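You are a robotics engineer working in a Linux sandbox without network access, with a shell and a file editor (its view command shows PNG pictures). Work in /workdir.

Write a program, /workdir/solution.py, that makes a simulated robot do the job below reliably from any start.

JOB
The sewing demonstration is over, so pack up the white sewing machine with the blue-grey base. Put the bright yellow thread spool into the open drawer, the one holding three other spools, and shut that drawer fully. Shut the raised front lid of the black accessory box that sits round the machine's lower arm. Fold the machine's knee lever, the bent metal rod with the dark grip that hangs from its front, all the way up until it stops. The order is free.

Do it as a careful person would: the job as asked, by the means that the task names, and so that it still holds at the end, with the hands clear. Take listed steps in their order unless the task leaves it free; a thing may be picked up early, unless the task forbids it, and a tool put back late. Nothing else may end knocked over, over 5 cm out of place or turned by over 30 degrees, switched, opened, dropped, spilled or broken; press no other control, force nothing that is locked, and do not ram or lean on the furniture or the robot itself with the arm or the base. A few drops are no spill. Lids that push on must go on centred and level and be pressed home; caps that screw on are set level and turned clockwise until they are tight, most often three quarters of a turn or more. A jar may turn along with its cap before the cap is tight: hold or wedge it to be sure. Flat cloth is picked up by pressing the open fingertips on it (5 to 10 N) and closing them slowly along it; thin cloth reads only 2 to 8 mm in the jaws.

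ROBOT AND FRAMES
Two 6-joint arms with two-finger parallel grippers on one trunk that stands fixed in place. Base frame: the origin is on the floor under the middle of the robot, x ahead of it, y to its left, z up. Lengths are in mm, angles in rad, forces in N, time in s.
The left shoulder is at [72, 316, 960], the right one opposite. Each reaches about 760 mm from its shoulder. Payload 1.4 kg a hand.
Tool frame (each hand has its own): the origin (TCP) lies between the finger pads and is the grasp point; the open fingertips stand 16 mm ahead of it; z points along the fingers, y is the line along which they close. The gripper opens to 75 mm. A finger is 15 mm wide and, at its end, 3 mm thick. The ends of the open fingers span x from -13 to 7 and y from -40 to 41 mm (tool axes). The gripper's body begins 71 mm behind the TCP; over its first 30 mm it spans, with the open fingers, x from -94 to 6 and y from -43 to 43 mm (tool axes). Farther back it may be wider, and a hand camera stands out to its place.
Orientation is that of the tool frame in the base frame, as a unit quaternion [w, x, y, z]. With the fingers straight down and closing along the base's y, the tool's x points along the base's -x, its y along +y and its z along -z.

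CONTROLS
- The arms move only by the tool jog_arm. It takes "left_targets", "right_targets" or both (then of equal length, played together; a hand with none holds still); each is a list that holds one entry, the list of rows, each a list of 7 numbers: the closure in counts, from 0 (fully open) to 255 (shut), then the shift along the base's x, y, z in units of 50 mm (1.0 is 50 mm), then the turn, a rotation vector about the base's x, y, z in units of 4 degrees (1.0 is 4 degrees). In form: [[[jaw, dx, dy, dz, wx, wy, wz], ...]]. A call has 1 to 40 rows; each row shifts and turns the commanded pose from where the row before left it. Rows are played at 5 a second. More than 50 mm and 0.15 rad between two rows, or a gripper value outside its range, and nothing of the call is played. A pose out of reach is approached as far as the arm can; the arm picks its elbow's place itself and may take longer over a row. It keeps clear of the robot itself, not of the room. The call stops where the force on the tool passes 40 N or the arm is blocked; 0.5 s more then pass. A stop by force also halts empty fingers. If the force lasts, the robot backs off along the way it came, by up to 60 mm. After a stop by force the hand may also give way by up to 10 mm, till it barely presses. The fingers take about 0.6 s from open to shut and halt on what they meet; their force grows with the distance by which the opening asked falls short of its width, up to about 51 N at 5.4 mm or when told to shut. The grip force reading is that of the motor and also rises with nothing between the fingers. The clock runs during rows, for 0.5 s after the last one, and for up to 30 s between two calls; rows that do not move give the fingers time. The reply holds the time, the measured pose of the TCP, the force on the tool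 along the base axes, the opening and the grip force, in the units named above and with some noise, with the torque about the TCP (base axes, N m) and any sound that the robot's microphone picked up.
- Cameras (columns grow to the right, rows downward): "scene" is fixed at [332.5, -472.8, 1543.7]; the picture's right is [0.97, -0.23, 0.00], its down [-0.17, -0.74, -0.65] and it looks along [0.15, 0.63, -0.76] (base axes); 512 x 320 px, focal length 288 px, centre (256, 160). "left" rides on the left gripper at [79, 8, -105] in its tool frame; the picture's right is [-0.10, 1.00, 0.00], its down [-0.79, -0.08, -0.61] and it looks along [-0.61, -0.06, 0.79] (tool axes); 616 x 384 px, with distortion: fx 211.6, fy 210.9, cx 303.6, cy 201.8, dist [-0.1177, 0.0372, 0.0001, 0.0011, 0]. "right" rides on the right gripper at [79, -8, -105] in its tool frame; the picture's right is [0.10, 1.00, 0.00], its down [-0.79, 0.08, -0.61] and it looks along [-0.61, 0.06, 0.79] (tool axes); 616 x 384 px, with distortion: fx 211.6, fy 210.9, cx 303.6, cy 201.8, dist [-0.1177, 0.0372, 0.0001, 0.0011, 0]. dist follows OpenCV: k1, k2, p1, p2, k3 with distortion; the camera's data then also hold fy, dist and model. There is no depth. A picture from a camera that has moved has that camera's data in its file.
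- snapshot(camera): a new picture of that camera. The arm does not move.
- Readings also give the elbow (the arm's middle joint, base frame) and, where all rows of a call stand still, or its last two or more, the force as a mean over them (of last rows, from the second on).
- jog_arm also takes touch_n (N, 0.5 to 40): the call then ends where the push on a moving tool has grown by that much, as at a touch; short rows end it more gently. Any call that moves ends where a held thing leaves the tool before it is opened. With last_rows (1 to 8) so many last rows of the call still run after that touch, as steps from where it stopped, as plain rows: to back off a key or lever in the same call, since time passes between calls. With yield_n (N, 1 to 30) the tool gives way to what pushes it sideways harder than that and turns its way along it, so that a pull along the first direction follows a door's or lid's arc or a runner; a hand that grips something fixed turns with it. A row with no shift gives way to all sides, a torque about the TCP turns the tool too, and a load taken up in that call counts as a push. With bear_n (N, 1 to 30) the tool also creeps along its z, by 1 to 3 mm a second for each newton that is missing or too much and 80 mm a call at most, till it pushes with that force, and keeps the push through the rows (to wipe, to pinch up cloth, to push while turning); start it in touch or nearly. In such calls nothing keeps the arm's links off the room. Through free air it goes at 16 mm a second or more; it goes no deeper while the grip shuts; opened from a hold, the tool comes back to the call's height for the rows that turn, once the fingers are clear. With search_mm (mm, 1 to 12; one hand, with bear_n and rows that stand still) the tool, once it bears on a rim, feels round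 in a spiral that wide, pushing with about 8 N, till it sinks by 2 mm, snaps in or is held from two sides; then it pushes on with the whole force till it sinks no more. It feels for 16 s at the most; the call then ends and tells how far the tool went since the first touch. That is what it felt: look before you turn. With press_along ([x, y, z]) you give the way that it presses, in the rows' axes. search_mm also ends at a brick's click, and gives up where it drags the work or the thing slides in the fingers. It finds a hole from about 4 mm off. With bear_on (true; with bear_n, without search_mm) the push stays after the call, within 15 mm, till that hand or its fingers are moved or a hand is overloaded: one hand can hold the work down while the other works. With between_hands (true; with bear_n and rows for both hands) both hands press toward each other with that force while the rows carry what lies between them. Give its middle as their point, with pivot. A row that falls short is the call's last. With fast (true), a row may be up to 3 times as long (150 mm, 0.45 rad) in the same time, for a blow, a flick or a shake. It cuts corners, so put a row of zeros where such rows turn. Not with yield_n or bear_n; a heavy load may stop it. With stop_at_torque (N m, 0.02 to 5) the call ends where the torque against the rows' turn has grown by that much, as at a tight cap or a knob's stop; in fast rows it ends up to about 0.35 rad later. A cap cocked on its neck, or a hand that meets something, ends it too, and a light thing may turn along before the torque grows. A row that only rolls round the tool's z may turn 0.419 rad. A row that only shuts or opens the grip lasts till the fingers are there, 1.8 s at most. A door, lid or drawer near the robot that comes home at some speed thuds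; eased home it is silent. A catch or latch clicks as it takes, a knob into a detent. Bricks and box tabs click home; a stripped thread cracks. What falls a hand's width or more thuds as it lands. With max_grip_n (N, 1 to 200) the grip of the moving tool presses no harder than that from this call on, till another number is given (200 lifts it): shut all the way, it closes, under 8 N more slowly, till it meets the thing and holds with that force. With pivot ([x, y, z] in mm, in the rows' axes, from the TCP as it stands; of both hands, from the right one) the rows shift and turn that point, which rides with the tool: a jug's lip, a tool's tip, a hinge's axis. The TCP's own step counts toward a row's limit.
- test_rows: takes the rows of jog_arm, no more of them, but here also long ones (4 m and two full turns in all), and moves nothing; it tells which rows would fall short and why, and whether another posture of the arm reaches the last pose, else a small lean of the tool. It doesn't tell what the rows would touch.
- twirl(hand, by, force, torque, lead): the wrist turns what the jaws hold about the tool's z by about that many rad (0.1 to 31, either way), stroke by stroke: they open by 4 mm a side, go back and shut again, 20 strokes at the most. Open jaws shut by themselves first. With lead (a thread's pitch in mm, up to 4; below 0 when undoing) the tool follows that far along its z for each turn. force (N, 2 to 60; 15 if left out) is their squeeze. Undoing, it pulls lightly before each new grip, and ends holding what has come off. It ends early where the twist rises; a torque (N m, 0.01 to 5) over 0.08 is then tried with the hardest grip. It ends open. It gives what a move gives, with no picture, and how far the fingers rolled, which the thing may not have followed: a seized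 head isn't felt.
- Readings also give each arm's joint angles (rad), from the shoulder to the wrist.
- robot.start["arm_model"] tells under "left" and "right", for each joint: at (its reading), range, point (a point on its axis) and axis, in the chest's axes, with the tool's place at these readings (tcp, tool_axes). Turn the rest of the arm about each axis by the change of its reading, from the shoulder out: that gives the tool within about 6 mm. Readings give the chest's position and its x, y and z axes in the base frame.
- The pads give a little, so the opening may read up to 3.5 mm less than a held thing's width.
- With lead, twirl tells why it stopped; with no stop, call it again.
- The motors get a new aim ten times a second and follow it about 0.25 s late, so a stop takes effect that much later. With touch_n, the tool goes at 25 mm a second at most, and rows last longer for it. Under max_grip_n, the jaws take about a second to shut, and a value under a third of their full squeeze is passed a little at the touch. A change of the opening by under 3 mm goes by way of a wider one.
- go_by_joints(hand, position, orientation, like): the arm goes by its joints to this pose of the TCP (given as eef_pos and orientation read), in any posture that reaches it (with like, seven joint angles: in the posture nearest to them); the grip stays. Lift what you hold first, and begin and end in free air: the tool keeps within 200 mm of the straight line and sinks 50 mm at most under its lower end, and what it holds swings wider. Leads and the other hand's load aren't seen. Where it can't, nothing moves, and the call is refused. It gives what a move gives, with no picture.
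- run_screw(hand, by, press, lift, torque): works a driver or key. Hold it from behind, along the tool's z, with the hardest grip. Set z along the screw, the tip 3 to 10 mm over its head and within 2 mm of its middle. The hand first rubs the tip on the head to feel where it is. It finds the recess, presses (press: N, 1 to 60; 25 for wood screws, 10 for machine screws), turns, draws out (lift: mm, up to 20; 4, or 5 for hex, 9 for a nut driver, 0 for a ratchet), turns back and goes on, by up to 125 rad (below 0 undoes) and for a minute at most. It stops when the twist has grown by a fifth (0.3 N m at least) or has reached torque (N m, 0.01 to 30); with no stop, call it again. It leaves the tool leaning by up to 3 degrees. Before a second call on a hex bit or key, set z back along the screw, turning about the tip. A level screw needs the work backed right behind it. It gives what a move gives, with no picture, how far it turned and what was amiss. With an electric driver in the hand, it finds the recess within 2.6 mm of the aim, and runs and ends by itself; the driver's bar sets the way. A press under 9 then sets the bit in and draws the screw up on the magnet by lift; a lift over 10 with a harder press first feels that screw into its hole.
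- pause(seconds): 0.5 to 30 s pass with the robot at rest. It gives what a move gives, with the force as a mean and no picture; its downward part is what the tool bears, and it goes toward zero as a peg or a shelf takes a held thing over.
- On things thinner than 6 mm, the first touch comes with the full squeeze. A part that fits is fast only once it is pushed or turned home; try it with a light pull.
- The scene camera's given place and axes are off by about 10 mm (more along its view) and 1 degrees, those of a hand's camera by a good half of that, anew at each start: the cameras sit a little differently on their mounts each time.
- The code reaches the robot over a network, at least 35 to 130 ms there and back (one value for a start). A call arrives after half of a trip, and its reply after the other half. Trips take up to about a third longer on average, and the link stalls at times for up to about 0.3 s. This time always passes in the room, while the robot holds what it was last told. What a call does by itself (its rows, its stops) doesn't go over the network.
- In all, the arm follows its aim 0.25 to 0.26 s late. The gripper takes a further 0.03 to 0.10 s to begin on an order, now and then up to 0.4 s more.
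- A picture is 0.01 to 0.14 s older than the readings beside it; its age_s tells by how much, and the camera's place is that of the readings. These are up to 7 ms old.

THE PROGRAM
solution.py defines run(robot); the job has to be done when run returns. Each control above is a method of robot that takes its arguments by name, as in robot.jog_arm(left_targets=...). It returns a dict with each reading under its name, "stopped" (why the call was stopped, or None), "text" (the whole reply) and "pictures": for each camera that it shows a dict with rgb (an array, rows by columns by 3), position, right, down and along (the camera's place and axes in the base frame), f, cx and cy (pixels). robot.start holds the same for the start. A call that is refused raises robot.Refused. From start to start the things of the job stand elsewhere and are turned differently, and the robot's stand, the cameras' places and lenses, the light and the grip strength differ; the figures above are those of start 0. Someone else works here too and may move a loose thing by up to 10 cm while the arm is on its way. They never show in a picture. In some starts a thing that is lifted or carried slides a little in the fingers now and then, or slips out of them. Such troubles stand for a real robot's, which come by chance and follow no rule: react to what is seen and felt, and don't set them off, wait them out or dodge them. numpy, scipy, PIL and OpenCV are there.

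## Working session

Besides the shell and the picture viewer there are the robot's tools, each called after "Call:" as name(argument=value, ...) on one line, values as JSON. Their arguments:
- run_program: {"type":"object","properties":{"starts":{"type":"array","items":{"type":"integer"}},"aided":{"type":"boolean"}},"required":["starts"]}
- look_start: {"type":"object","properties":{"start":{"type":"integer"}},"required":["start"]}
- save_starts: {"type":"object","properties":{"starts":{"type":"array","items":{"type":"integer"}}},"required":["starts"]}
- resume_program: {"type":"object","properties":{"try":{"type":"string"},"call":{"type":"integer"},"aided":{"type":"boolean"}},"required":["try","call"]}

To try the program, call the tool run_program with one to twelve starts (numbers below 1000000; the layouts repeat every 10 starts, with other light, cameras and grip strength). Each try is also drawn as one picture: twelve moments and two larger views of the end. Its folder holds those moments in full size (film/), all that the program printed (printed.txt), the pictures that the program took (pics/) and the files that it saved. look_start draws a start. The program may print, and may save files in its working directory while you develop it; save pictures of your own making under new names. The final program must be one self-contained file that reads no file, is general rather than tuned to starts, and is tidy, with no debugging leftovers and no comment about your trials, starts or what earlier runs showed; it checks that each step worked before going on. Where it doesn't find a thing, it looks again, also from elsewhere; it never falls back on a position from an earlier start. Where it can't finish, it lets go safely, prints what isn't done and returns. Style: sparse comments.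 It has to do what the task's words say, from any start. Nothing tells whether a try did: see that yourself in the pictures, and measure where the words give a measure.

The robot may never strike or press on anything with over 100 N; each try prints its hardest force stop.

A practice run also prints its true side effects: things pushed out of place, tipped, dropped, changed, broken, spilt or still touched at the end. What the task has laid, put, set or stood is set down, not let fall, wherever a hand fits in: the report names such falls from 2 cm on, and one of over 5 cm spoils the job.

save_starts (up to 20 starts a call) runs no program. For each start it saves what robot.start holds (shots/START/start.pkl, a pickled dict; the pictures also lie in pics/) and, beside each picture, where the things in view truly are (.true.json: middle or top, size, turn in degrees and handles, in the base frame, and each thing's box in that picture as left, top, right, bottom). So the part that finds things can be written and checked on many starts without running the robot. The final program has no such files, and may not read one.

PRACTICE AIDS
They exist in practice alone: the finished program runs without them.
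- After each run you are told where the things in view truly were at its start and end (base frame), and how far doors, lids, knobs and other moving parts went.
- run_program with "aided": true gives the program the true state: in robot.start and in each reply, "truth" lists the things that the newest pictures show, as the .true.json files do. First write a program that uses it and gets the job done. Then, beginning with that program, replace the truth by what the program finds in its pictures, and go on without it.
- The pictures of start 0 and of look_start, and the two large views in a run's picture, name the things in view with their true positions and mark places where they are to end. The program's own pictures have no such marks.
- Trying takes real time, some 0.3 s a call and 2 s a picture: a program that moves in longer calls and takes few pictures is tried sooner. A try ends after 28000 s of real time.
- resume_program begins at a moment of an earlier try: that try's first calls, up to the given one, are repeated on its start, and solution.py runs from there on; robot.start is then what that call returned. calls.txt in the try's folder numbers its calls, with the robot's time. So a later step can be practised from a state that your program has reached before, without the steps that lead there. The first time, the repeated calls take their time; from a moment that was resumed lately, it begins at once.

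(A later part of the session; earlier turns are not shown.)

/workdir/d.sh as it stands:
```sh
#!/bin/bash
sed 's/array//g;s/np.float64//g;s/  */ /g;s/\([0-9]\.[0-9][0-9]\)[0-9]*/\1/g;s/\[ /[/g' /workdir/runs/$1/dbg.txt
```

```bash
cd /workdir && cat src/d_job.py
```

```text
# ---------------------------------------------------------------- the spool

SEARCH_VIEWS = [((-230, 70, 1020), (10, 70, 810)), ((-150, 150, 1020), (30, 160, 830)),
                ((-150, -60, 1020), (20, -100, 830)), ((-280, 0, 930), (-60, 0, 650)),
                ((-170, 120, 920), (-130, -50, 650)), ((-170, -90, 920), (-130, 50, 650))]


def standing(spool):
    return abs(spool[2, 2]) > 0.8


def in_drawer(spool):
    return spool is not None and spool[2, 3] < DRAWER_FLOOR + 80


def holder(rig):
    return next((hand for hand, arm in rig.arms.items() if arm.load is not None), None)


def find_spool(rig):
    def pictures():
        for eye, target in SEARCH_VIEWS:
            rig.view(rig.engaged, eye, target)
            yield rig.look(rig.engaged)
        rig.park_both()
        yield rig.look("scene")

    rig.engage(rig.engaged)
    for picture in pictures():
        rig.room.spool = resting_spool(picture, rig.room, rig.rng)
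        if rig.room.spool is not None:
            dbg("found", rig.room.spool[:3, 3], rig.room.spool[:3, 2], picture.misfit)  #DEV
            return
    raise Failed("the yellow spool is nowhere to be seen")


def sight_spool(rig, hand):
    """Update the spool's pose from the hand's camera; returns how far that is from the last one."""
    picture = rig.look(hand)
    if hidden(carry(rig.room.spool, THREAD), picture.pose[:3, 3], [MAT_FRINGE, TABLE]).mean() > 0.5:
        return 0
    seen = resting_spool(picture, rig.room, rig.rng)
    before, rig.room.spool = rig.room.spool, seen
    if seen is None:
        raise Failed("the spool is not where it was")
    dbg("sight", seen[:3, 3], seen[:3, 2], picture.misfit)  #DEV
    swing = np.linalg.norm(np.cross(seen[:3, 2], before[:3, 2]))
    return np.linalg.norm(seen[:3, 3] - before[:3, 3]) + 20 * swing


def has_slid(rig, hand):
    """Check the hold by picture; if the spool has slid in the fingers, take that into account."""
    arm, picture = rig.arms[hand], rig.look(hand)
    tool = rig.tool(hand)
    seen = held_spool(picture, rig.room, tool, arm.load, rig.rng)
    if arm.opening < 18:
        raise Failed("the spool is not in the fingers")
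    if seen is None:
        dbg("hold unseen", picture.misfit, arm.opening)  #DEV
        return False
    before, now = (picture.project(carry(tool @ load, SPOOL)) for load in (arm.load, seen))
    slid = np.linalg.norm(now - before, axis=1).mean() > 4
    dbg("hold", between(np.eye(4), seen @ np.linalg.inv(arm.load))[[1, 3, 5]] * [57, 1, 1], arm.opening, picture.misfit, np.linalg.norm(now - before, axis=1).mean(), "SLID" * int(slid))  #DEV
    if slid:
        arm.load = seen
    return slid


def plan_grasp(rig, hand):
    spool, boxes = rig.room.spool, rig.room.boxes(spool=False)
    heading = rig.heading(hand, spool[:3, 3])
    heights = [13, 8] if standing(spool) else [6, 6]

    def tools(p):
        axes = attitude(p[:, 0], p[:, 1])
        above = np.outer(np.interp(p[:, 1], [45, 75], heights), Z)
        return pose(axes, spool[:3, 3] + above - p[:, 2:] * axes[:, :, 2])

    def score(p):
        value = rig.merit(hand, backed(tools(p), [0, 35, 70]), FULL_OPENING, boxes, 12).min(1)
        value -= np.interp(p[:, 1], [0, 35, 55, 70, 95], [3, 0, 1, 3, 15])
        value -= 0.5 * p[:, 2] + 0.01 * abs(p[:, 0] - heading)
        if not standing(spool):
            skew = np.radians(p[:, 0]) - np.arctan2(spool[1, 2], spool[0, 2])
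            value -= 12 * abs(np.sin(2 * skew)) + 3 * abs(np.sin(skew))
        return value

    best, value = search(score, [heading - 100, 0, 0], [heading + 100, 95, 6], rig.rng, 100, 10)
    dbg("grasp", hand, best, value)  #DEV
    return tools(best[None])[0], value


def plan_setting(rig, hand, load, region, level, rise, bonus=lambda places: 0):
    """Poses that lower the held spool on a free spot of the region, and their worth."""
    boxes = [box for box in rig.room.boxes(spool=False) if box[4] < 1100]
    others = [(*box[:5], box[5] + 10) for box in boxes if box[5] > level]
    heights = np.linspace(rise, 0, int(rise / 35) + 2)
    held = carry(load, SPOOL)

    def tools(p):
        axes = attitude(*p[:, 2:5].T)
        place = np.c_[p[:, :2] - (axes @ load[:3, 3])[:, :2], level - (axes[:, 2] @ held.T).min(1)]
        return pose(axes[:, None], place[:, None] + heights[:, None] * (Z + p[:, 5:] * X)[:, None])

    def score(p):
        path = tools(p)
        spools = path @ load
        value = np.minimum(rig.merit(hand, path, np.ptp(held[:, 1]) + 9, boxes, 14).min(1),
                           box_distance(carry(spools, SPOOL), others).min((1, 2)))
        tilt = np.degrees(np.arccos(np.minimum(abs(spools[:, -1, 2, 2]), 1)))
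        return value - np.interp(tilt, [0, 10, 22, 32, 60, 90], [0, 1.5, 6, 22, 22, 11]) + bonus(p[:, :2])

    headings = rig.heading(hand, [*np.mean(region, 0), 0]) + np.array([-70, 0, 70])
    best, value = max((search(score, [*region[0], heading - 45, -10, -25, -0.3],
                              [*region[1], heading + 45, 95, 25, 0.1], rig.rng, 70, 18)
                       for heading in headings), key=lambda option: option[1])
    dbg("setting", hand, best, value - bonus(best[:2]), "tilt", np.degrees(np.arccos((tools(best[None])[0, -1] @ load)[2, 2])))  #DEV
    return tools(best[None])[0], value - bonus(best[:2])


def plan_stowing(rig, hand, load):
    region = np.array([(25, -110), (75, 110)]) + [sight_drawer(rig), 0]
    return plan_setting(rig, hand, load, region, DRAWER_FLOOR, 195)


def plan_staging(rig, hand, load, stower):
    """Set the spool on the mat nearer to the hand that stows it, for a steeper grasp."""
    foot = rig.calibration.foot(stower)[:2, 3]
    return plan_setting(rig, hand, load, [(21, -90), (30, 230)], MAT_TOP, 20,
                        lambda places: -0.2 * np.linalg.norm(places - foot, axis=-1))


def pick_spool(rig, hand):
    arm, room = rig.arms[hand], rig.room
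    rig.engage(hand)
    arm.jaws = FULL_OPENING
    for _ in range(4):
        grasp = plan_grasp(rig, hand)[0]
        if rig.solve(hand, grasp)[1] > 12:
            raise Failed("the spool is out of reach")
        offset = grasp[:3, 3] - room.spool[:3, 3]
        rig.travel(hand, backed(grasp, [70])[0])
        if sight_spool(rig, hand) < 7:
            break
    for distance in (35, 0):
        rig.line(hand, backed(pose(grasp[:3, :3], room.spool[:3, 3] + offset), [distance])[0])
        if sight_spool(rig, hand) > 14:
            raise Failed("the spool has moved")
    rig.line(hand, pose(grasp[:3, :3], room.spool[:3, 3] + offset))
    arm.grip(0, max_grip_n=30)
    arm.load, room.spool = np.linalg.solve(rig.tool(hand), room.spool), None
    arm.load[1, 3] = 0
    rig.line(hand, moved(rig.tool(hand), Z, 18), 6, settle=False)
    has_slid(rig, hand)


def set_spool_down(rig, hand, planners):
    """Carry the spool low over mat and drawer, lower it till it rests and let go."""
    arm, room = rig.arms[hand], rig.room

    def plan():
        for planner in planners:
            path, value = planner(rig, hand, arm.load)
            if value > 1:
                return path
        raise Failed("there is no room to set the spool down")

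    def exposure(tools):
        places = (tools @ arm.load)[..., :3, 3]
        safe = [(5, 60, -330, 290, 0, 2000), (-85, 20, -120, 120, 0, 2000)]
        return np.maximum(box_distance(places, safe), 0) + 0.3 * np.maximum(places[..., 2] - 860, 0)

    for _ in range(3):
        path = plan()
        rig.travel(hand, path[0], 20, exposure)
        if not has_slid(rig, hand):
            break
    for tool in [*path[:-1], *moved(path[-1], Z, [12, -1])]:
        rig.line(hand, tool, 8)
        dbg("lower", tool[:3, 3], rig.tool(hand)[:3, 3] - tool[:3, 3], arm.force, arm.opening)  #DEV
        if arm.opening < 18:
            raise Failed("the spool is not in the fingers")
        if np.linalg.norm(between(rig.tool(hand), tool)) > 16:
            raise Failed("the hand is held up above the spool's place")
    room.spool = rig.tool(hand) @ arm.load
    arm.grip(arm.opening + 14)
    arm.load = None
    rig.line(hand, moved(path[0], Z, 30), 8, settle=False)
    arm.grip(FULL_OPENING)
    dbg("left at", room.spool[:3, 3])  #DEV
    rig.view(hand, [room.spool[0, 3] - 200, room.spool[1, 3], 960], room.spool[:3, 3])
    sight_spool(rig, hand)


def stow_spool(rig):
    room = rig.room
    if not holder(rig):
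        rig.park_both()
    usual = np.linalg.inv(pose(attitude(0, 50), 13 * Z))
    worth = {hand: plan_stowing(rig, hand, usual)[1] for hand in HANDS}
    stower = max(worth, key=worth.get)
    for _ in range(3):
        hand = holder(rig)
        if hand is None:
            if room.spool is None:
                find_spool(rig)
            if in_drawer(room.spool):
                return
            hand = max(HANDS, key=lambda hand: plan_grasp(rig, hand)[1] + 8 * (worth[hand] > 5))
            pick_spool(rig, hand)
        set_spool_down(rig, hand, [plan_stowing, partial(plan_staging, stower=stower)])
        if in_drawer(room.spool):
            return
    raise Failed("no grasp lets the hand into the drawer")


# ---------------------------------------------------------------- drawer, lid and lever

def fingertips_at(axes, places):
    return pose(axes, places - FINGERTIP * axes[..., 2])


def reach(rig, hand, way):
    """How far the shut fingertips are in a direction."""
    return (carry(rig.tool(hand), FINGER[FINGER[:, 2] > 0]) @ way).max()


def best_hand(rig, score, low, high, count=80, rounds=8):
    """Engage the hand for which the search finds the best parameters; returns both."""
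    rig.park_both()
    options = {hand: search(partial(score, hand), low, high, rig.rng, count, rounds) for hand in HANDS}
    hand = max(HANDS, key=lambda hand: options[hand][1] + 3 * (hand in rig.calibrated))
    dbg("hand", hand, options)  #DEV
    if options[hand][1] < 0:
        raise Failed("neither hand gets there")
    rig.engage(hand)
    return hand, options[hand][0][None]


def sight_drawer(rig):
    """The drawer's shift, measured anew if it has been moved."""
    for eye in ((-370, 0, 960), (-330, 70, 1030), (-330, -60, 900)):
        if rig.room.drawer is None:
            rig.view(rig.engaged, eye, (-90, 0, 730))
            rig.room.drawer = drawer_shift(rig.look(rig.engaged))
    if rig.room.drawer is None:
        raise Failed("the drawer's front is not to be seen")
    return rig.room.drawer


def draw_out_drawer(rig):
    """Hook the fingertips behind the drawer's front and pull, so that the hand fits in."""
    shift = sight_drawer(rig)
    if shift < DRAWER_ROOMY + 15:
        return
    back, pull = DRAWER_FRONT[0][1] + shift, DRAWER_ROOMY - shift
    boxes = rig.room.boxes() + [SPOOL_ZONE]

    def tools(p):
        places = np.outer(p[:, 0], Y)[:, None] + [(back + 36, 0, 800), (back + 40, 0, 722)]
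        return fingertips_at(attitude(p[:, 1], p[:, 2])[:, None], places)

    def score(hand, p):
        value = rig.merit(hand, tools(p), 0, boxes, 12).min(1)
        value += rig.merit(hand, moved(tools(p)[:, 1], X, pull - 25), 0, FURNITURE, 20) - 20
        return value - 0.02 * abs(p[:, 0]) - 8 * abs(tools(p)[:, 0, 0, 2])

    hand, best = best_hand(rig, score, [-110, -100, 0], [40, 100, 45], 100, 10)
    above, hooked = tools(best)[0]
    rig.arms[hand].jaws = 0
    rig.travel(hand, above)
    rig.look(hand)
    rig.line(hand, above)
    rig.line(hand, hooked, 8)
    fingers = carry(hooked, np.vstack(finger_points(0)))
    slack = fingers[fingers[:, 2] < DRAWER_RIM + 3, 0].min() - back
    rig.room.drawer = None
    goal, lead = moved(hooked, X, pull - slack), 0
    for _ in range(4):
        rig.line(hand, moved(goal, -X, lead), 5, settle=False)
        lag = rig.tool(hand)[0, 3] - goal[0, 3]
        dbg("pull", lead, lag, rig.arms[hand].force)  #DEV
        if lag < 4:
            break
        lead = min(lead + lag, 40)
    for tool in moved(np.stack([hooked, above]), X, pull):
        rig.line(hand, tool, 8, settle=False)
    if sight_drawer(rig) >= DRAWER_ROOMY + 15:
        raise Failed("the drawer has not come far enough")


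def shut_drawer(rig):
    face, shut = DRAWER_FACE + sight_drawer(rig), DRAWER_FACE + DRAWER_SHUT
    start = min(face - 45, shut - 120)
    boxes = FURNITURE + MACHINE + CLUTTER

    def tools(p, depths):
        places = np.pad(p[:, None, :2], ((0, 0), (0, 0), (1, 0))) + np.outer(depths, X)
        leans = p[:, 3:4] - p[:, 4:] * np.interp(depths, [start, shut - 60], [1, 0])
        return fingertips_at(attitude(p[:, 2:3], leans), places)

    def score(hand, p):
        value = rig.merit(hand, tools(p, np.linspace(start, shut, 5)), 0, boxes, 22).min(1)
        value -= rig.solve(hand, tools(p, [shut + 30]))[1][:, 0]
        return value - 0.02 * abs(p[:, 0]) - 0.1 * abs(p[:, 2]) - 0.1 * p[:, 4]

    hand, best = best_hand(rig, score, [-120, 655, -40, 70, 0], [120, 685, 40, 95, 15], 100, 10)
    clear, withdrawn, near = tools(best, [start, shut - 120, shut - 8])[0]
    rig.arms[hand].jaws = 0
    rig.travel(hand, clear)
    rig.look(hand)
    rig.room.drawer = None
    if in_drawer(rig.room.spool):
        rig.room.spool = None
    rig.drive(hand, rig.solve(hand, tools(best, np.linspace(start, shut - 20, 20))[0])[0], 7)
    rig.line(hand, near, 2, settle=False)
    stalled = rig.press(hand, moved(near, X, np.arange(0, 60, 2)), 6)
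    dbg("drawer gap", shut - reach(rig, hand, X))  #DEV
    rig.line(hand, withdrawn, 12, settle=False)
    gap = DRAWER_SHUT - sight_drawer(rig)
    if gap > 4 or not stalled:
        raise Failed(f"the drawer stands about {gap:.0f} mm open")


def shut_lid(rig):
    arc = lid_points([LID_RAISED, LID_RAISED, 80, 60, 40, 20, 0],
                     [22, 22, 23, 24, 25, 25, 24], [50, 16, 9, 8, 9, 11, 14])
    boxes = FURNITURE + MACHINE[2:] + CLUTTER + rig.room.drawer_boxes()

    def tools(p):
        return fingertips_at(attitude(p[:, 0], p[:, 1])[:, None], arc - 3 * Y)

    def score(hand, p):
        value = rig.merit(hand, tools(p), 0, boxes, 20).min(1)
        value -= rig.solve(hand, moved(tools(p)[:, -1], X - Z, 12))[1]
        return value - 0.05 * abs(p[:, 0]) - 0.05 * abs(p[:, 1] - 55)

    hand, best = best_hand(rig, score, [-60, 35], [60, 80])
    path = tools(best)[0]
    rig.arms[hand].jaws = 0
    rig.travel(hand, path[0])
    rig.look(hand)
    lid_looks_raised(rig.look(hand))  #DEV
    rig.line(hand, path[1])
    rig.drive(hand, rig.solve(hand, path[2:])[0], 2)
    rig.press(hand, moved(path[-1], -Z, np.arange(0, 28, 3)), 2)
    gap = -reach(rig, hand, -Z) - LID_TOP
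    dbg("lid gap", gap)  #DEV
    for way in (45 * Z - 20 * X, -70 * X):
        rig.line(hand, moved(rig.tool(hand), way, 1), 12, settle=False)
    if lid_looks_raised(rig.look(hand)) or gap > 7:
        raise Failed("the lid is still up")
    rig.room.lid = 0


def sight_lever(rig, hand):
    """Measure the lever's angle from the side; it stays as believed where no view tells."""
    for eye in ((-230, 0, 1030), (-150, 40, 950), (-320, -20, 920)):
        rig.view(hand, eye, lever_points(rig.room.lever)[3:6].mean(0))
        angle = lever_angle(rig.look(hand), rig.room)
        if angle is not None:
            rig.room.lever = float(np.clip(angle, 0, LEVER_FOLDED))
            return


def fold_lever(rig):
    room, opening = rig.room, 56
    rod, boxes = along(LEVER_BENDS[2:], 2)[:-17], room.boxes()
    angles = np.linspace(room.lever, LEVER_FOLDED, 17)

    def tools(p, angles):
        """p: the place on the rod, the swing round it and its change, the pitch and its change."""
        index = np.minimum(p[:, 0] * len(rod), len(rod) - 2).astype(int)
        down = rod[index + 1] - rod[index]
        slope = np.arctan2(-down[:, 0], -down[:, 2])[:, None] + np.radians(angles)
        swing, pitch = (p[:, k, None] + p[:, k + 1, None] * angles / LEVER_FOLDED for k in (1, 3))
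        places = LEVER_PIVOT + (about(Y, np.radians(angles)) @ rod[index][:, None, :, None])[..., 0]
        return pose(about(Y, slope) @ attitude(swing, pitch), places) @ pose(place=4 * Z)

    def score(hand, p):
        held = tools(p, angles[::4])
        path = np.concatenate([backed(held[:, 0], [55]), held, backed(held[:, -1], [55])], 1)
        value = np.min([rig.merit(hand, path[:, k], opening, boxes, 14, lever=angle)
                        for k, angle in enumerate(np.pad(angles[::4], 1, "edge"))], 0)
        value -= rig.solve(hand, tools(p, angles[-1:] + 8))[1][:, 0]
        return value - 0.08 * abs(p[:, 2]) - 0.02 * abs(p[:, 4]) + p[:, 0]

    hand, best = best_hand(rig, score, [0, -100, -40, 30, -100], [1, 100, 40, 130, 30], 150, 14)
    arm, path = rig.arms[hand], tools(best, angles)[0]
    arm.jaws = opening
    sight_lever(rig, hand)
    if abs(room.lever - angles[0]) > 2.5:
        raise Failed("the lever is not where it was")
    rig.travel(hand, backed(path[0], [55])[0])
    rig.line(hand, path[0])
    arm.grip(0, max_grip_n=20)
    dbg("rod", arm.opening)  #DEV
    if arm.opening < 4:
        raise Failed("the fingers missed the lever")
    for k in range(1, len(path), 4):
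        rig.drive(hand, rig.solve(hand, path[k:k + 4])[0], 8)
        room.lever = angles[k + 3]
    onward = unit(np.cross(Y, path[-1, :3, 3] - LEVER_PIVOT))
    stalled = rig.press(hand, moved(path[-1], onward, np.arange(0, 90, 4)), 4)
    arm.grip(opening)
    rig.line(hand, backed(path[-1], [55])[0], settle=False)
    sight_lever(rig, hand)
    if room.lever < LEVER_FOLDED - 2.5 or not stalled:
        raise Failed("the lever is not at its stop")


# ---------------------------------------------------------------- the job

def get_clear(rig):
    """After a failed step: let go of anything but the spool and draw the hands out of tight places."""
    for hand, arm in rig.arms.items():
        if arm.opening < 18:
            arm.load = None
        if arm.load is None and arm.jaws == 0 and arm.opening > 4:
            arm.grip(arm.opening + 25)
        if rig.clearance(hand, rig.joints(hand), FULL_OPENING, rig.room.boxes()) < 60:
            rig.back_off(hand, 200 if hand_in_drawer(rig, hand) else 70)


def hand_in_drawer(rig, hand):
    inside = (DRAWER_FACE + DRAWER_OUT, 0, -150, 150, 600, 800)
    return box_distance(rig.tool(hand)[:3, 3], [inside]) < 0


def put_back(rig):
    hand = holder(rig)
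    if hand:
        set_spool_down(rig, hand, [partial(plan_staging, stower=hand)])


def attempt(rig, name, step, tries):
    dbg("STEP", name)  #DEV
    for left in reversed(range(tries)):
        try:
            return step(rig)
        except (Failed, rig.robot.Refused) as error:
            dbg("FAILED", error)  #DEV
            if not left:
                print(f"Not done: {name} ({error}).")
            with suppress(Failed, rig.robot.Refused):
                get_clear(rig)


def run(robot):
    rig = Rig(robot)
    try:
        rig.locate()
        for hand in HANDS:
            rig.back_off(hand)
    except (Failed, robot.Refused) as error:
        print(f"Not done: spool, drawer, lid and knee lever ({error}).")
        return
    attempt(rig, "making room in the drawer", draw_out_drawer, 3)
    attempt(rig, "putting the spool into the drawer", stow_spool, 6)
    attempt(rig, "setting the spool down", put_back, 2)
    if not holder(rig):
        attempt(rig, "shutting the drawer", shut_drawer, 3)
        attempt(rig, "shutting the lid", shut_lid, 3)
        attempt(rig, "folding the knee lever", fold_lever, 4)
    attempt(rig, "drawing the hands clear", Rig.park_both, 2)
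```

```bash
cd /workdir && cat src/b_vision.py; cat dev/logger.py; cat dev/ed.py
```

```text
# ---------------------------------------------------------------- pictures

GOOD_SHARE = 0.5


class Picture:
    def __init__(self, name, data, joints=None, opening=FULL_OPENING):
        self.name, self.joints, self.opening = name, joints, opening
        self.rgb = np.asarray(data["rgb"], np.float32)
        self.focal = np.array([data["f"], data.get("fy", data["f"])])
        self.centre = np.array([data["cx"], data["cy"]])
        self.lens = np.asarray(data.get("dist", np.zeros(5)), float)
        self.open = np.ones(self.rgb.shape[:2], np.float32)
        self.pose, self.share = np.eye(4), 0
        self.tone = np.sqrt(self.rgb[..., 0] + 20)
        self.gradients = {}

    def project(self, points, camera=None):
        camera = self.pose if camera is None else camera
        local = (points - camera[:3, 3]) @ camera[:3, :3]
        flat = np.clip(local[..., :2] / np.maximum(local[..., 2:], 1e-3), -5, 5)
        square = (flat ** 2).sum(-1, keepdims=True)
        k1, k2, p1, p2, k3 = self.lens
        gain = 1 + square * (k1 + square * (k2 + square * k3)) + 2 * (flat @ [p2, p1])[..., None]
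        return (flat * gain + square * [p2, p1]) * self.focal + self.centre

    @staticmethod
    def read(image, pixels):
        pixels = np.clip(pixels, -9, 9999).astype(np.float32)
        values = cv2.remap(image, pixels.reshape(-1, pixels.shape[-2], 2), None, cv2.INTER_LINEAR)
        return values.reshape(pixels.shape[:-1] + image.shape[2:])

    def shows(self, points, boxes):
        return ((self.read(self.open, self.project(points)) > 0.99)
                & ~hidden(points, self.pose[:3, 3], boxes))

    def normals(self, marks, camera=None):
        at, beside, bright = np.moveaxis(self.project(marks, camera), -2, 0)
        normals = unit((beside - at)[..., ::-1] * [1, -1])
        return normals * np.sign((normals * (bright - at)).sum(-1, keepdims=True))

    def contrast(self, pixels, normals, blur=0.8):
        """How clearly the picture brightens along the normals, from -1 to 1."""
        if blur not in self.gradients:
            down, right = np.gradient(cv2.GaussianBlur(self.tone, (0, 0), blur))
            self.gradients[blur] = np.dstack([right, down]) * np.float32(blur + 0.7)
        gradient = self.read(self.gradients[blur], pixels)
        size = np.linalg.norm(gradient, axis=-1) + 1e-6
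        return ((gradient * normals).sum(-1) / size) ** 3 * size / (size + 0.8)

    def cover(self, points, camera):
        outline = cv2.convexHull(np.int32(np.clip(self.project(points, camera), -2000, 2000)))
        cv2.fillConvexPoly(self.open, outline, 0)
        cv2.polylines(self.open, [outline], True, 0, 5)

    def colours(self, blur):
        return np.moveaxis(cv2.GaussianBlur(self.rgb, (0, 0), blur) + 3, -1, 0)

    def materials(self):
        red, green, blue = self.colours(1.2)
        return {"mat": (green > 1.2 * red) & (green > 1.1 * blue) & (green < 150),
                "wood": (red > 1.25 * blue) & (green > 0.7 * red) & (red > 0.95 * green) & (red > 70),
                "white": (red < 1.2 * blue) & (blue < 1.25 * red) & (green > 115),
                "black": (red < 45) & (green < 45) & (green < 1.2 * red)}


def fit_edges(pixels_of, normals, contrast, rng):
    """Six camera parameters (unit prior) that lay model edges on the picture's edges.

    Returns them with their covariance and the share of the edge points found.
    """
    base, motion = pixels_of(np.zeros(6)), slopes(pixels_of, [0.05] * 6)
    across = np.einsum("na,nak->nk", normals, motion)
    stiffness = across.T @ across / len(across)
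    crowd = np.zeros((1, 6))
    for spread, blur in ((60, 5.0), (5, 3.0), (3, 2.0), (1.5, 1.2)):
        shape = np.linalg.cholesky(np.linalg.inv(0.7 * np.eye(6) + stiffness / spread ** 2))
        crowd = np.vstack([crowd, rng.choice(crowd, 2500) + rng.normal(size=(2500, 6)) @ shape.T])
        pixels = base + np.einsum("nak,hk->hna", motion, crowd, optimize=True)
        score = contrast(pixels, normals, blur).mean(1) - 0.003 * (crowd ** 2).sum(1)
        crowd = crowd[np.argsort(-score)[:40]]
    best = crowd[0]
    for reach in (5, 4, 3, 2, 2, 2):
        steps = np.linspace(-reach, reach, 41)
        profile = contrast(pixels_of(best)[:, None] + steps[:, None] * normals[:, None],
                           normals[:, None], 0.8)
        peak = (profile * np.exp(-0.5 * (steps / reach) ** 2)).argmax(1)
        strength = profile[np.arange(len(peak)), peak]
        crest = np.maximum(profile - 0.7 * strength[:, None], 1e-9)
        crest *= abs(steps - steps[peak, None]) < 2
        offset = crest @ steps / crest.sum(1)
        weight = np.clip(strength - 0.2, 0, 1) / (1 + (offset / (0.35 * reach)) ** 2) ** 2
        information = (across.T * weight) @ across + np.eye(6)
        best = best + np.linalg.solve(information, across.T @ (weight * offset) - best)
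    return best, np.linalg.inv(information), np.mean((strength > 0.25) & (abs(offset) < 1))


def colour_model():
    """Points of the bench with the material that shows there, and their weight."""
    def fill(box, spacing):
        return grid(*[np.linspace(low, high, int((high - low) / spacing) + 3)[1:-1]
                      for low, high in zip(box[0::2], box[1::2])]).T

    mat = np.vstack([along([(200, -335, 806), (12, -335, 806), (12, 240, 806), (45, 240, 806),
                            (45, -290, 806), (120, -290, 806)], 25),
                     fill((200, 289, 110, 252, 800, 808), 45)])
    wood = np.vstack([along([(180, -362, 800), (-12, -362, 800), (-12, 270, 800), (280, 270, 800)], 30),
                      along([(-20, 154, 715), (-137, 154, 735), (-137, -154, 735), (-20, -154, 715)], 25),
                      along([(-40, -320, 800), (-300, -320, 800)], 50)])
    white = np.vstack([fill(box, 70) for box in MACHINE[1:6]])
    return {"mat": (mat, 0.45), "wood": (wood, 0.3), "white": (white, 0.2),
            "black": (fill((62, 80, -62, 104, 835, 865), 20), 0.05)}


def bench_guesses(picture, camera, rng):
    """The likeliest bench frames, by where its colours lie in the picture."""
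    model, materials = colour_model(), picture.materials()

    def frames(guesses):
        return pose(about(Z, guesses[:, 2]), guesses * [1, 1, 0])

    def agreement(guesses, blur):
        total = 0
        for name, (points, weight) in model.items():
            image = cv2.GaussianBlur(materials[name] * picture.open, (0, 0), blur)
            pixels = picture.project(carry(frames(guesses), points), camera)
            total = total + weight * picture.read(image, pixels).mean(1)
        return total

    found = []
    for yaw in np.radians(np.arange(-90, 91, 10)):
        crowd = grid(np.arange(250, 1000, 30), np.arange(-660, 661, 30), [yaw]).T
        for blur in (6, 3, 1.5):
            score = agreement(crowd, blur)
            best = crowd[np.argsort(-score)[:8]]
            crowd = rng.choice(best, 300) + rng.normal(size=(300, 3)) * [2.5, 2.5, 0.009] * blur
        found.append((score.max(), *best[0]))
    return frames(np.array(sorted(found, reverse=True))[:3, 1:])


class Calibration:
    """Kalman filter over the bench's place and the errors of joints and camera mounts."""

    SPREADS = {"bench": [1e-4, 1e-4, 0.05, 25, 25, 2], "scene": [0.012] * 3 + [7, 7, 15],
               "joints": np.radians([0.9, 0.7, 0.7, 2.4, 2.4, 1.8]),
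               "foot": [0.002] * 3 + [1.2] * 3, "mount": [0.007] * 3 + [3.5, 3.5, 8]}
    BLOCKS = ["bench", "scene"] + [f"{hand} {part}" for hand in HANDS
                                   for part in ("joints", "foot", "mount")]
    PLAY, WANDER = np.radians(0.1), 0.006   # change of a joint's error: per look, per rad moved

    def __init__(self, bench, feet, mounts):
        self.guess, self.feet, self.mounts = bench, feet, mounts
        self.state, self.postures = np.zeros(6 * len(self.BLOCKS)), {}
        self.cov = np.diag(np.concatenate([self.SPREADS[b.split()[-1]] for b in self.BLOCKS]) ** 2)

    def span(self, block):
        return 6 * self.BLOCKS.index(block) + np.arange(6)

    def part(self, block, change=0):
        return (self.state + change)[self.span(block)]

    def base(self, change=0):
        """The robot's base frame in the bench frame."""
        return np.linalg.inv(nudge(self.guess, self.part("bench", change)))

    def foot(self, hand, change=0):
        return self.base(change) @ nudge(self.feet[hand], self.part(hand + " foot", change))

    def mount(self, hand, change=0):
        return nudge(self.mounts[hand], self.part(hand + " mount", change))

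    def true_joints(self, hand, read, change=0):
        return read + sag(read) + self.part(hand + " joints", change)

    def camera(self, picture, change=0):
        name = picture.name
        if name == "scene":
            return self.base(change) @ nudge(self.mounts[name], self.part(name, change))
        tool = forward(self.true_joints(name, picture.joints, change))[0]
        return self.foot(name, change) @ tool @ self.mount(name, change)

    def absorb(self, camera_of, picture, marks, contrast, rng):
        """Fit the marks' edges and take the result in if they match; returns the share found."""
        before = camera_of(0)
        jacobian = slopes(lambda change: between(before, camera_of(change)), [1e-4] * len(self.state))
        prior = jacobian @ self.cov @ jacobian.T
        root = np.linalg.cholesky(prior)
        best, left_over, share = fit_edges(
            lambda z: picture.project(marks[:, 0], nudge(before, root @ z)),
            picture.normals(marks, before), contrast, rng)
        if share >= GOOD_SHARE:
            gain = self.cov @ jacobian.T @ np.linalg.inv(prior)
            for _ in range(3):
                self.state = self.state + gain @ between(camera_of(0), nudge(before, root @ best))
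            self.cov = self.cov - gain @ (prior - root @ left_over @ root.T) @ gain.T
        return share

    def fit_fingers(self, pictures, rng):
        hand = pictures[0].name
        marks = []
        for corners in FINGER_OUTLINE:
            points = along(corners, 3) * [1, 1 if hand == "right" else -1, 1]
            middle = (points[1:] + points[:-1]) / 2
            marks.append(np.stack([middle, points[1:], middle + [0.3, 0.5, 0.7]], 1))
        return self.absorb(lambda change: self.mount(hand, change), pictures[0], np.vstack(marks),
                           lambda *a: np.mean([abs(p.contrast(*a)) for p in pictures], 0), rng)

    def fit_bench(self, picture, room, rng):
        """Sets the picture's pose; returns the share of the bench's edges that it shows."""
        name = picture.name
        loose = self.span(name + " joints" if name in HANDS else name)
        if name in HANDS:
            travel = picture.joints - self.postures.get(name, picture.joints)
            self.cov[loose, loose] += self.PLAY ** 2 + (self.WANDER * travel) ** 2
            self.postures[name] = picture.joints
            for part in finger_points(picture.opening) + [body_points()]:
                picture.cover(part, self.mount(name))
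        picture.pose = self.camera(picture)
        marks = room.marks(picture.pose[:3, 3])
        marks = marks[picture.shows(marks[:, 0], room.opaque())]
        if len(marks) < 40:
            return 0
        fit = partial(self.absorb, partial(self.camera, picture), picture, marks, picture.contrast, rng)
        share = fit()
        if share < GOOD_SHARE and name in HANDS:
            known = self.state, self.cov.copy()
            self.cov[loose, loose] += (self.SPREADS["joints"] / 2) ** 2
            wider = fit()
            if wider > GOOD_SHARE + 0.15:
                share = wider
            else:
                self.state, self.cov = known
        picture.pose = self.camera(picture)
        return share


def yellow_patches(picture):
    """Outlines of the bright yellow patches, and of pairs that a highlight may have split."""
    red, green, blue = picture.colours(0.7)
    purity = cv2.resize(np.where((red > 0.95 * green) & (red < 1.5 * green) & (green > 35),
                                 blue / green, 0.6), None, fx=3, fy=3)
    outlines, _ = cv2.findContours(np.uint8(purity < 0.3), cv2.RETR_EXTERNAL, cv2.CHAIN_APPROX_NONE)
    patches = []
    for outline in sorted(outlines, key=cv2.contourArea, reverse=True)[:12]:
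        inside = cv2.drawContours(np.zeros(purity.shape, np.uint8), [outline], 0, 1, -1) > 0
        if inside.sum() > 200 and np.percentile(purity[inside], 30) < 0.19:
            patches.append((outline[:, 0] - 1) / 3)
    return patches + [np.vstack([a, b]) for a, b in combinations(patches, 2)
                      if np.linalg.norm(a[::5, None] - b[::5], axis=2).min() < 0.3 * np.ptp(a, axis=0).max()]


def spool_marks(eye):
    """Marks on the spool's visible edges, with the eye and the marks in the spool's frame."""
    ways = about(Z, np.radians(np.arange(0, 360, 12)))[:, :, 0]
    marks = []
    for radius, height in SPOOL_PROFILE:
        rim = radius * ways + height * Z
        seen = (((eye - rim) * ways).sum(1) > 0) | (eye[2] / height > 1)
        marks.append(np.stack([rim, rim + np.cross(Z, ways), 1.1 * rim], 1)[seen])
    for side, (height, radius) in product((-1, 1), np.linspace((-20, 16.8), (20, 14.6), 14)):
        way = about(Z, side * np.arccos(min(radius / np.hypot(*eye[:2]), 1))) @ unit(eye * [1, 1, 0])
        marks.append(radius * way + height * Z + np.array([[0 * Z, Z, way]]))
    return np.vstack(marks)


class SpoolFit:
    """Fits the spool to a yellow patch; pose_of maps four parameters (unit prior) to its pose."""

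    WAYS = about(Z, np.radians(np.arange(0, 360, 15)))[:, :2, 0].T

    def __init__(self, picture, patch, pose_of, boxes, doubt=0):
        self.picture, self.patch, self.pose_of, self.boxes = picture, patch, pose_of, boxes + [MAT_FRINGE]
        self.size = np.ptp(patch @ self.WAYS, axis=0).mean()
        self.rough, self.cost = np.zeros(4), np.inf
        for _ in range(2):
            self.thread = THREAD[picture.shows(carry(pose_of(self.rough), THREAD), self.boxes)]
            if len(self.thread) < len(THREAD) / 5:
                self.cost = np.inf
                break
            best = least_squares(lambda z: np.r_[self.misfit(z), z], self.rough, max_nfev=15)
            self.rough, self.cost = best.x, best.cost + doubt

    def misfit(self, z):
        """By how much the patch falls short of the visible thread or goes beyond the whole spool."""
        spools, picture = self.pose_of(z), self.picture
        extent, centres = (self.patch @ self.WAYS).max(0) + 0.7, spools[..., None, :3, 3]
        points, sides = carry(spools, self.thread), carry(spools, self.thread * [1, 1, 0]) - centres
        facing = (unit(sides) * unit(picture.pose[:3, 3] - points)).sum(-1, keepdims=True) > 0.1
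        whole = (picture.project(carry(spools, SPOOL)) @ self.WAYS).max(-2)
        thread = np.where(facing, points, points.mean(-2, keepdims=True))
        thread = (picture.project(thread) @ self.WAYS).max(-2)
        miss = np.clip(extent, thread, whole) - extent + 0.15 * np.clip((whole + thread) / 2 - extent, -4, 4)
        miss /= 0.6 + 0.01 * self.size
        return np.where(miss > 0, np.arcsinh(miss), miss)

    def sharpened(self, rng):
        """The spool's pose, refined on its edges."""
        picture, pose_of, rough = self.picture, self.pose_of, self.rough
        marks = spool_marks(np.linalg.solve(pose_of(rough), picture.pose[:, 3])[:3])
        shown = picture.shows(carry(pose_of(rough), marks[:, 0]), self.boxes)
        normals = picture.normals(carry(pose_of(rough), marks))
        gradients = np.gradient(cv2.GaussianBlur(picture.rgb / 20, (0, 0), 0.7), axis=(1, 0))
        motion = slopes(lambda z: picture.project(carry(pose_of(rough + z), SPOOL)).ravel(), [0.01] * 4)
        stiffness = motion.T @ motion / len(motion) / (0.5 + 0.04 * self.size) ** 2
        shape = np.linalg.cholesky(np.linalg.inv(np.eye(4) / 4 + stiffness))

        def score(steps):
            z = rough + steps @ shape.T
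            pixels = picture.project(carry(pose_of(z), marks[:, 0]))
            across = sum(picture.read(gradients[k], pixels) * normals[:, k, None] for k in range(2))
            strength = np.log(np.linalg.norm(across, axis=-1) + 0.3) @ shown
            return strength - 0.5 * (z ** 2).sum(1) - 0.1 * (self.misfit(z) ** 2).sum(1)

        return pose_of(rough + shape @ search(score, [-1] * 4, [1] * 4, rng, 120)[0])


def resting_spool(picture, room, rng):
    """The pose of the spool, standing or lying on something, if the picture shows it."""
    def near(spool, spreads):
        return lambda z: pose(about(Z, z[..., 3]) @ spool[:3, :3], spool[:3, 3] + z[..., :3] * spreads)

    postures = [(np.eye(3), 0), (about(X, np.pi), 15)]
    postures += [(attitude(yaw, 86.5), 15) for yaw in range(0, 360, 60)]
    solid, patches, fits = room.opaque(), yellow_patches(picture), []
    height = 1.3 if picture.share >= GOOD_SHARE else 2.5
    if room.spool is not None:
        fits = [SpoolFit(picture, patch, near(room.spool, [3, 3, height]), solid, -5) for patch in patches]
    for patch, (x0, x1, y0, y1, _, top) in product(patches, room.surfaces()):
        places = grid(np.arange(x0, x1, 8), np.arange(y0, y1, 8), [top + 21]).T
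        size = np.ptp(patch, axis=0).mean()
        expected = 45 * picture.focal[0] / np.linalg.norm(places - picture.pose[:3, 3], axis=1)
        mismatch = np.linalg.norm(picture.project(places) - patch.mean(0), axis=1) / size
        mismatch += 0.5 * abs(np.log(size / expected))
        for axes, doubt in postures if mismatch.min() < 0.6 else []:
            guess = pose(axes, [*places[mismatch.argmin(), :2], top - (SPOOL @ axes[2]).min()])
            fit = SpoolFit(picture, patch, near(guess, [60, 60, height]), solid, doubt)
            foot = np.array([*fit.pose_of(fit.rough)[:2, 3], top + 2])
            if box_distance(foot, [(x0, x1, y0, y1, 0, top)]) < 5 and box_distance(foot, solid) > -2:
                fits.append(fit)
    best = min(fits, key=lambda fit: fit.cost, default=None)
    picture.misfit = best and best.cost  #DEV
    return best.sharpened(rng) if best and best.cost < 40 else None


def held_spool(picture, room, tool, load, rng):
    """The spool's pose in the tool frame, if the picture shows it clearly between the fingers."""
    def pose_of(z):
        return tool @ pose(about(Y, 0.12 * z[..., 3]), z[..., :3] * [4, 1, 4]) @ load

    fits = [SpoolFit(picture, patch, pose_of, room.opaque()) for patch in yellow_patches(picture)]
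    best = min(fits, key=lambda fit: fit.cost, default=None)
    picture.misfit = best and best.cost  #DEV
    return np.linalg.solve(tool, best.sharpened(rng)) if best and best.cost < 25 else None


def drawer_shift(picture):
    """The shift at which the drawer's edges show best, or None where they hardly show."""
    shifts, scores = np.arange(DRAWER_OUT - 5.0, DRAWER_SHUT + 6), []
    for shift in shifts:
        marks = edge_marks(DRAWER_EDGES[:4], picture.pose[:3, 3], shift)
        shown = picture.shows(marks[:, 0], FURNITURE)
        contrast = picture.contrast(picture.project(marks[:, 0]), picture.normals(marks))
        scores.append(contrast @ shown / (shown.sum() + 20))
    dbg("drawer shift", shifts[np.argmax(scores)], max(scores), np.max(np.array(scores)[abs(shifts - shifts[np.argmax(scores)]) > 12]))  #DEV
    return shifts[np.argmax(scores)] if max(scores) > 0.2 else None


def lid_looks_raised(picture):
    """Whether the black lid hides the white arm behind it; None where that place isn't in view."""
    points = lid_points(LID_RAISED, np.array([20, 25, 30]), 0)[:, None] + np.outer(np.arange(-50, 60, 5), Y)
    points = points.reshape(-1, 3)
    points = points[picture.shows(points, FURNITURE + MACHINE)]
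    if len(points) < 10:
        return None
    dbg("lid tones", len(points), np.percentile(picture.read(picture.rgb, picture.project(points)).max(-1), [10, 50, 90]))  #DEV
    return bool(np.median(picture.read(picture.rgb, picture.project(points)).max(-1)) < 70)


def lever_angle(picture, room):
    """The angle at which both edges of the rod show best, or None where none stands out."""
    angles, rod, scores = np.arange(-4, LEVER_FOLDED + 4, 0.25), along(LEVER_BENDS[:-2], 5)[8:], []
    for angle in angles:
        points = lever_points(angle, rod)
        ahead = np.gradient(points, axis=0)
        across = LEVER_RADIUS * unit(np.cross(ahead, picture.pose[:3, 3] - points))
        normals = picture.normals(np.stack([points, points + ahead, points + across], 1))
        edges = [abs(picture.contrast(picture.project(points + side * across), normals)) for side in (-1, 1)]
        scores.append(np.mean(np.sqrt(edges[0] * edges[1]) * picture.shows(points, room.opaque())))
    best, scores = angles[np.argmax(scores)], np.array(scores)
    dbg("lever angle", best, scores.max(), scores[abs(angles - best) > 6].max())  #DEV
    clear = scores.max() > 1.5 * scores[abs(angles - best) > 6].max()
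    return best if clear or abs(best - room.lever) < 2 else None


import pickle, time, traceback
np.set_printoptions(precision=1, suppress=True, linewidth=170)
_log = []
_out = open("dbg.txt", "w")
def dbg(*a):
    print(len([e for e in _log if e[0] != "note"]), *a, file=_out, flush=True)
def note(tag, data):
    _log.append(("note", tag, pickle.loads(pickle.dumps(data))))
class _Proxy:
    def __init__(self, robot):
        self.r, self.start, self.Refused = robot, robot.start, robot.Refused
    def __getattr__(self, name):
        def call(**k):
            r = getattr(self.r, name)(**k)
            _log.append((name, k, r))
            extra = {a: b for a, b in r.items() if a not in ("text", "t", "pictures", "truth", "taken", "stopped", "stops so far") and not a.startswith(("left_", "right_", "chest", "left joints", "right joints"))}
            if r.get("stopped") or extra: dbg("   !!", r.get("t"), r.get("stopped"), extra)
            return r
        return call
_fit_bench = Calibration.fit_bench
def _fb(self, picture, room, rng):
    before = self.camera(picture)
    share = _fit_bench(self, picture, room, rng)
    d = between(before, picture.pose)
    dbg("   look", picture.name, round(float(share), 2), "moved", np.degrees(d[:3]), d[3:])
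    note("pic", dict(name=picture.name, rgb=picture.rgb.astype(np.uint8), pose=picture.pose, before=before, share=share, joints=picture.joints, opening=picture.opening, room=dict(vars(room)), mount=self.mount(picture.name) if picture.name in HANDS else None))
    return share
Calibration.fit_bench = _fb
_run = run
def run(robot):
    t = time.process_time()
    try:
        _run(_Proxy(robot))
    except Exception:
        print(traceback.format_exc()[-900:])
    dbg("cpu", time.process_time() - t)
    pickle.dump((robot.start, _log), open("log.pkl", "wb"))
def edit(path, pairs):
    s=open(path).read()
    for a,b in pairs:
        assert s.count(a)==1,(path,a,s.count(a))
        s=s.replace(a,b)
    open(path,'w').write(s)
def swap(path,start,end,new):
    s=open(path).read(); assert s.count(start)==1,(start,s.count(start)); i=s.index(start); j=s.index(end,i+1) if end else len(s)
    open(path,'w').write(s[:i]+new+s[j:])
```

```bash
cd /workdir && ls runs | tail -5; sed -n 140,175p runs/012_start3/calls.txt | cut -c1-260; ./d.sh 012_start3 | grep -n "" | sed -n '/STEP folding/,$p' | cut -c1-250; cat dev/t21.py
```

```text
011_start4
011_start5
012_start2
012_start3
012_start5
140 297.4 s jog_arm
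141 301.2 s jog_arm
142 305.1 s jog_arm
143 308.9 s jog_arm
144 311.2 s jog_arm
145 313.8 s jog_arm
146 316.4 s jog_arm
147 319.2 s jog_arm
148 322.4 s jog_arm
149 326.0 s jog_arm
150 330.4 s jog_arm
151 332.6 s jog_arm
152 334.4 s jog_arm
153 337.0 s jog_arm
154 337.8 s jog_arm
155 341.2 s jog_arm
156 343.6 s jog_arm
157 344.5 s go_by_joints
158 349.9 s jog_arm
159 352.2 s jog_arm
160 358.6 s jog_arm
161 361.0 s jog_arm
162 370.0 s jog_arm
163 371.2 s pause
164 371.3 s snapshot
165 374.9 s jog_arm
166 377.7 s jog_arm
167 378.7 s jog_arm
168 379.7 s jog_arm
169 383.9 s jog_arm
170 385.3 s jog_arm
171 386.5 s jog_arm
172 387.7 s jog_arm
173 388.9 s jog_arm
174 390.7 s jog_arm
175 392.5 s jog_arm
82:131 STEP folding the knee lever
83:132 hand left {'left': (([0.3, -89.6, 0.1, 90.4, 2.4]), (14.28)), 'right': (([0.7, -66.7, -10.5, 71.5, 30. ]), (13.24))}
84:135 look left 0.98 moved [-0.1 0.3 0.4] [0.9 -0.4 0.7]
85:135 lever angle 0.0 0.36 0.11
86:139 rod 7.4
87:144 press [-44.2 -209. 1018.3] 3.19
88:145 press [-42.9 -208.9 1018.4] 2.56
89:146 press [-39.9 -208.9 1020.5] 1.09
90:147 press [-38.6 -209.3 1020.7] 2.57
91:148 press [-36.2 -209.5 1023.1] 2.72
92:149 press [-36.4 -209.4 1023.2] -1.43
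93:150 press [-35.5 -208.9 1022. ] 0.83
94:151 press [-36.1 -208.4 1023.6] -0.96
95:152 press [-35.8 -207.3 1022.1] 1.71
96:154 !! 337.8 None {'left hand out of reach, approached as far as the arm can': 'row 1 (row 1: the arm is stretched; short by 9.0 mm and 0.01 rad)'}
97:154 FAILED the left arm was stopped on its way
98:157 FAILED no free way for the left arm
99:161 hand left {'left': (([1. , -72. , 0. , 88.2, 0. ]), (14.99)), 'right': (([1. , -25.7, 0. , 129. , -0. ]), (14.99))}
100:164 look left 0.0 moved [-0. 0. 0.] [0. 0. -0.]
101:164 lever angle 80.0 0.30 0.13
102:169 rod 21.7
103:174 press [-221.2 -207.9 984. ] 1.72
104:175 press [-220.9 -207.6 984.8] 2.47
105:176 press [-220.9 -207.2 984.8] 3.06
106:177 press [-221.5 -206.8 984.7] 2.48
107:182 look left 0.0 moved [0. -0. 0.] [0. 0. -0.]
108:182 lever angle 78.25 0.35 0.14
109:182 STEP drawing the hands clear
110:183 cpu 35.30
from lib import *
def show(run,h,ns):
  st,log=pickle.load(open('/workdir/runs/'+run+'/log.pkl','rb'))
  rig=Rig(Fake(st)); a=rig.arms[h]; n=0; C=a.command.copy()
  for e in log:
    if e[0]=='note': continue
    n+=1
    if e[0]=='go_by_joints' and e[1]['hand']==h:
        C=pose(Rotation.from_quat(np.roll(e[1]['orientation'],-1)).as_matrix(),e[1]['position'])
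    if e[0]=='jog_arm' and h+'_targets' in e[1]:
        for r in e[1][h+'_targets'][0]:
            C=pose(turn(np.radians(4*np.array(r[4:])))@C[:3,:3],C[:3,3]+50*np.array(r[1:4]))
        a.take(e[2]); q,sp=inverse(np.linalg.inv(a.foot)@C)
        if n in ns: print(n,len(e[1][h+'_targets'][0]),'read',np.degrees(a.joints),'aim-read',np.degrees(q-a.joints),a.read_pose()[:3,3], e[2][h+'_elbow'] if len(ns)<3 else '')
        if e[2]['stopped'] or 'out of reach' in e[2]['text']: C=a.read_pose()
if __name__=='__main__':
  show('011_start2','left',range(126,139)); show('011_start4','left',range(123,129)); show('011_start2','left',[149,152]); show('011_start2','left',[165,178]); show('008_start2','left',[169])
```

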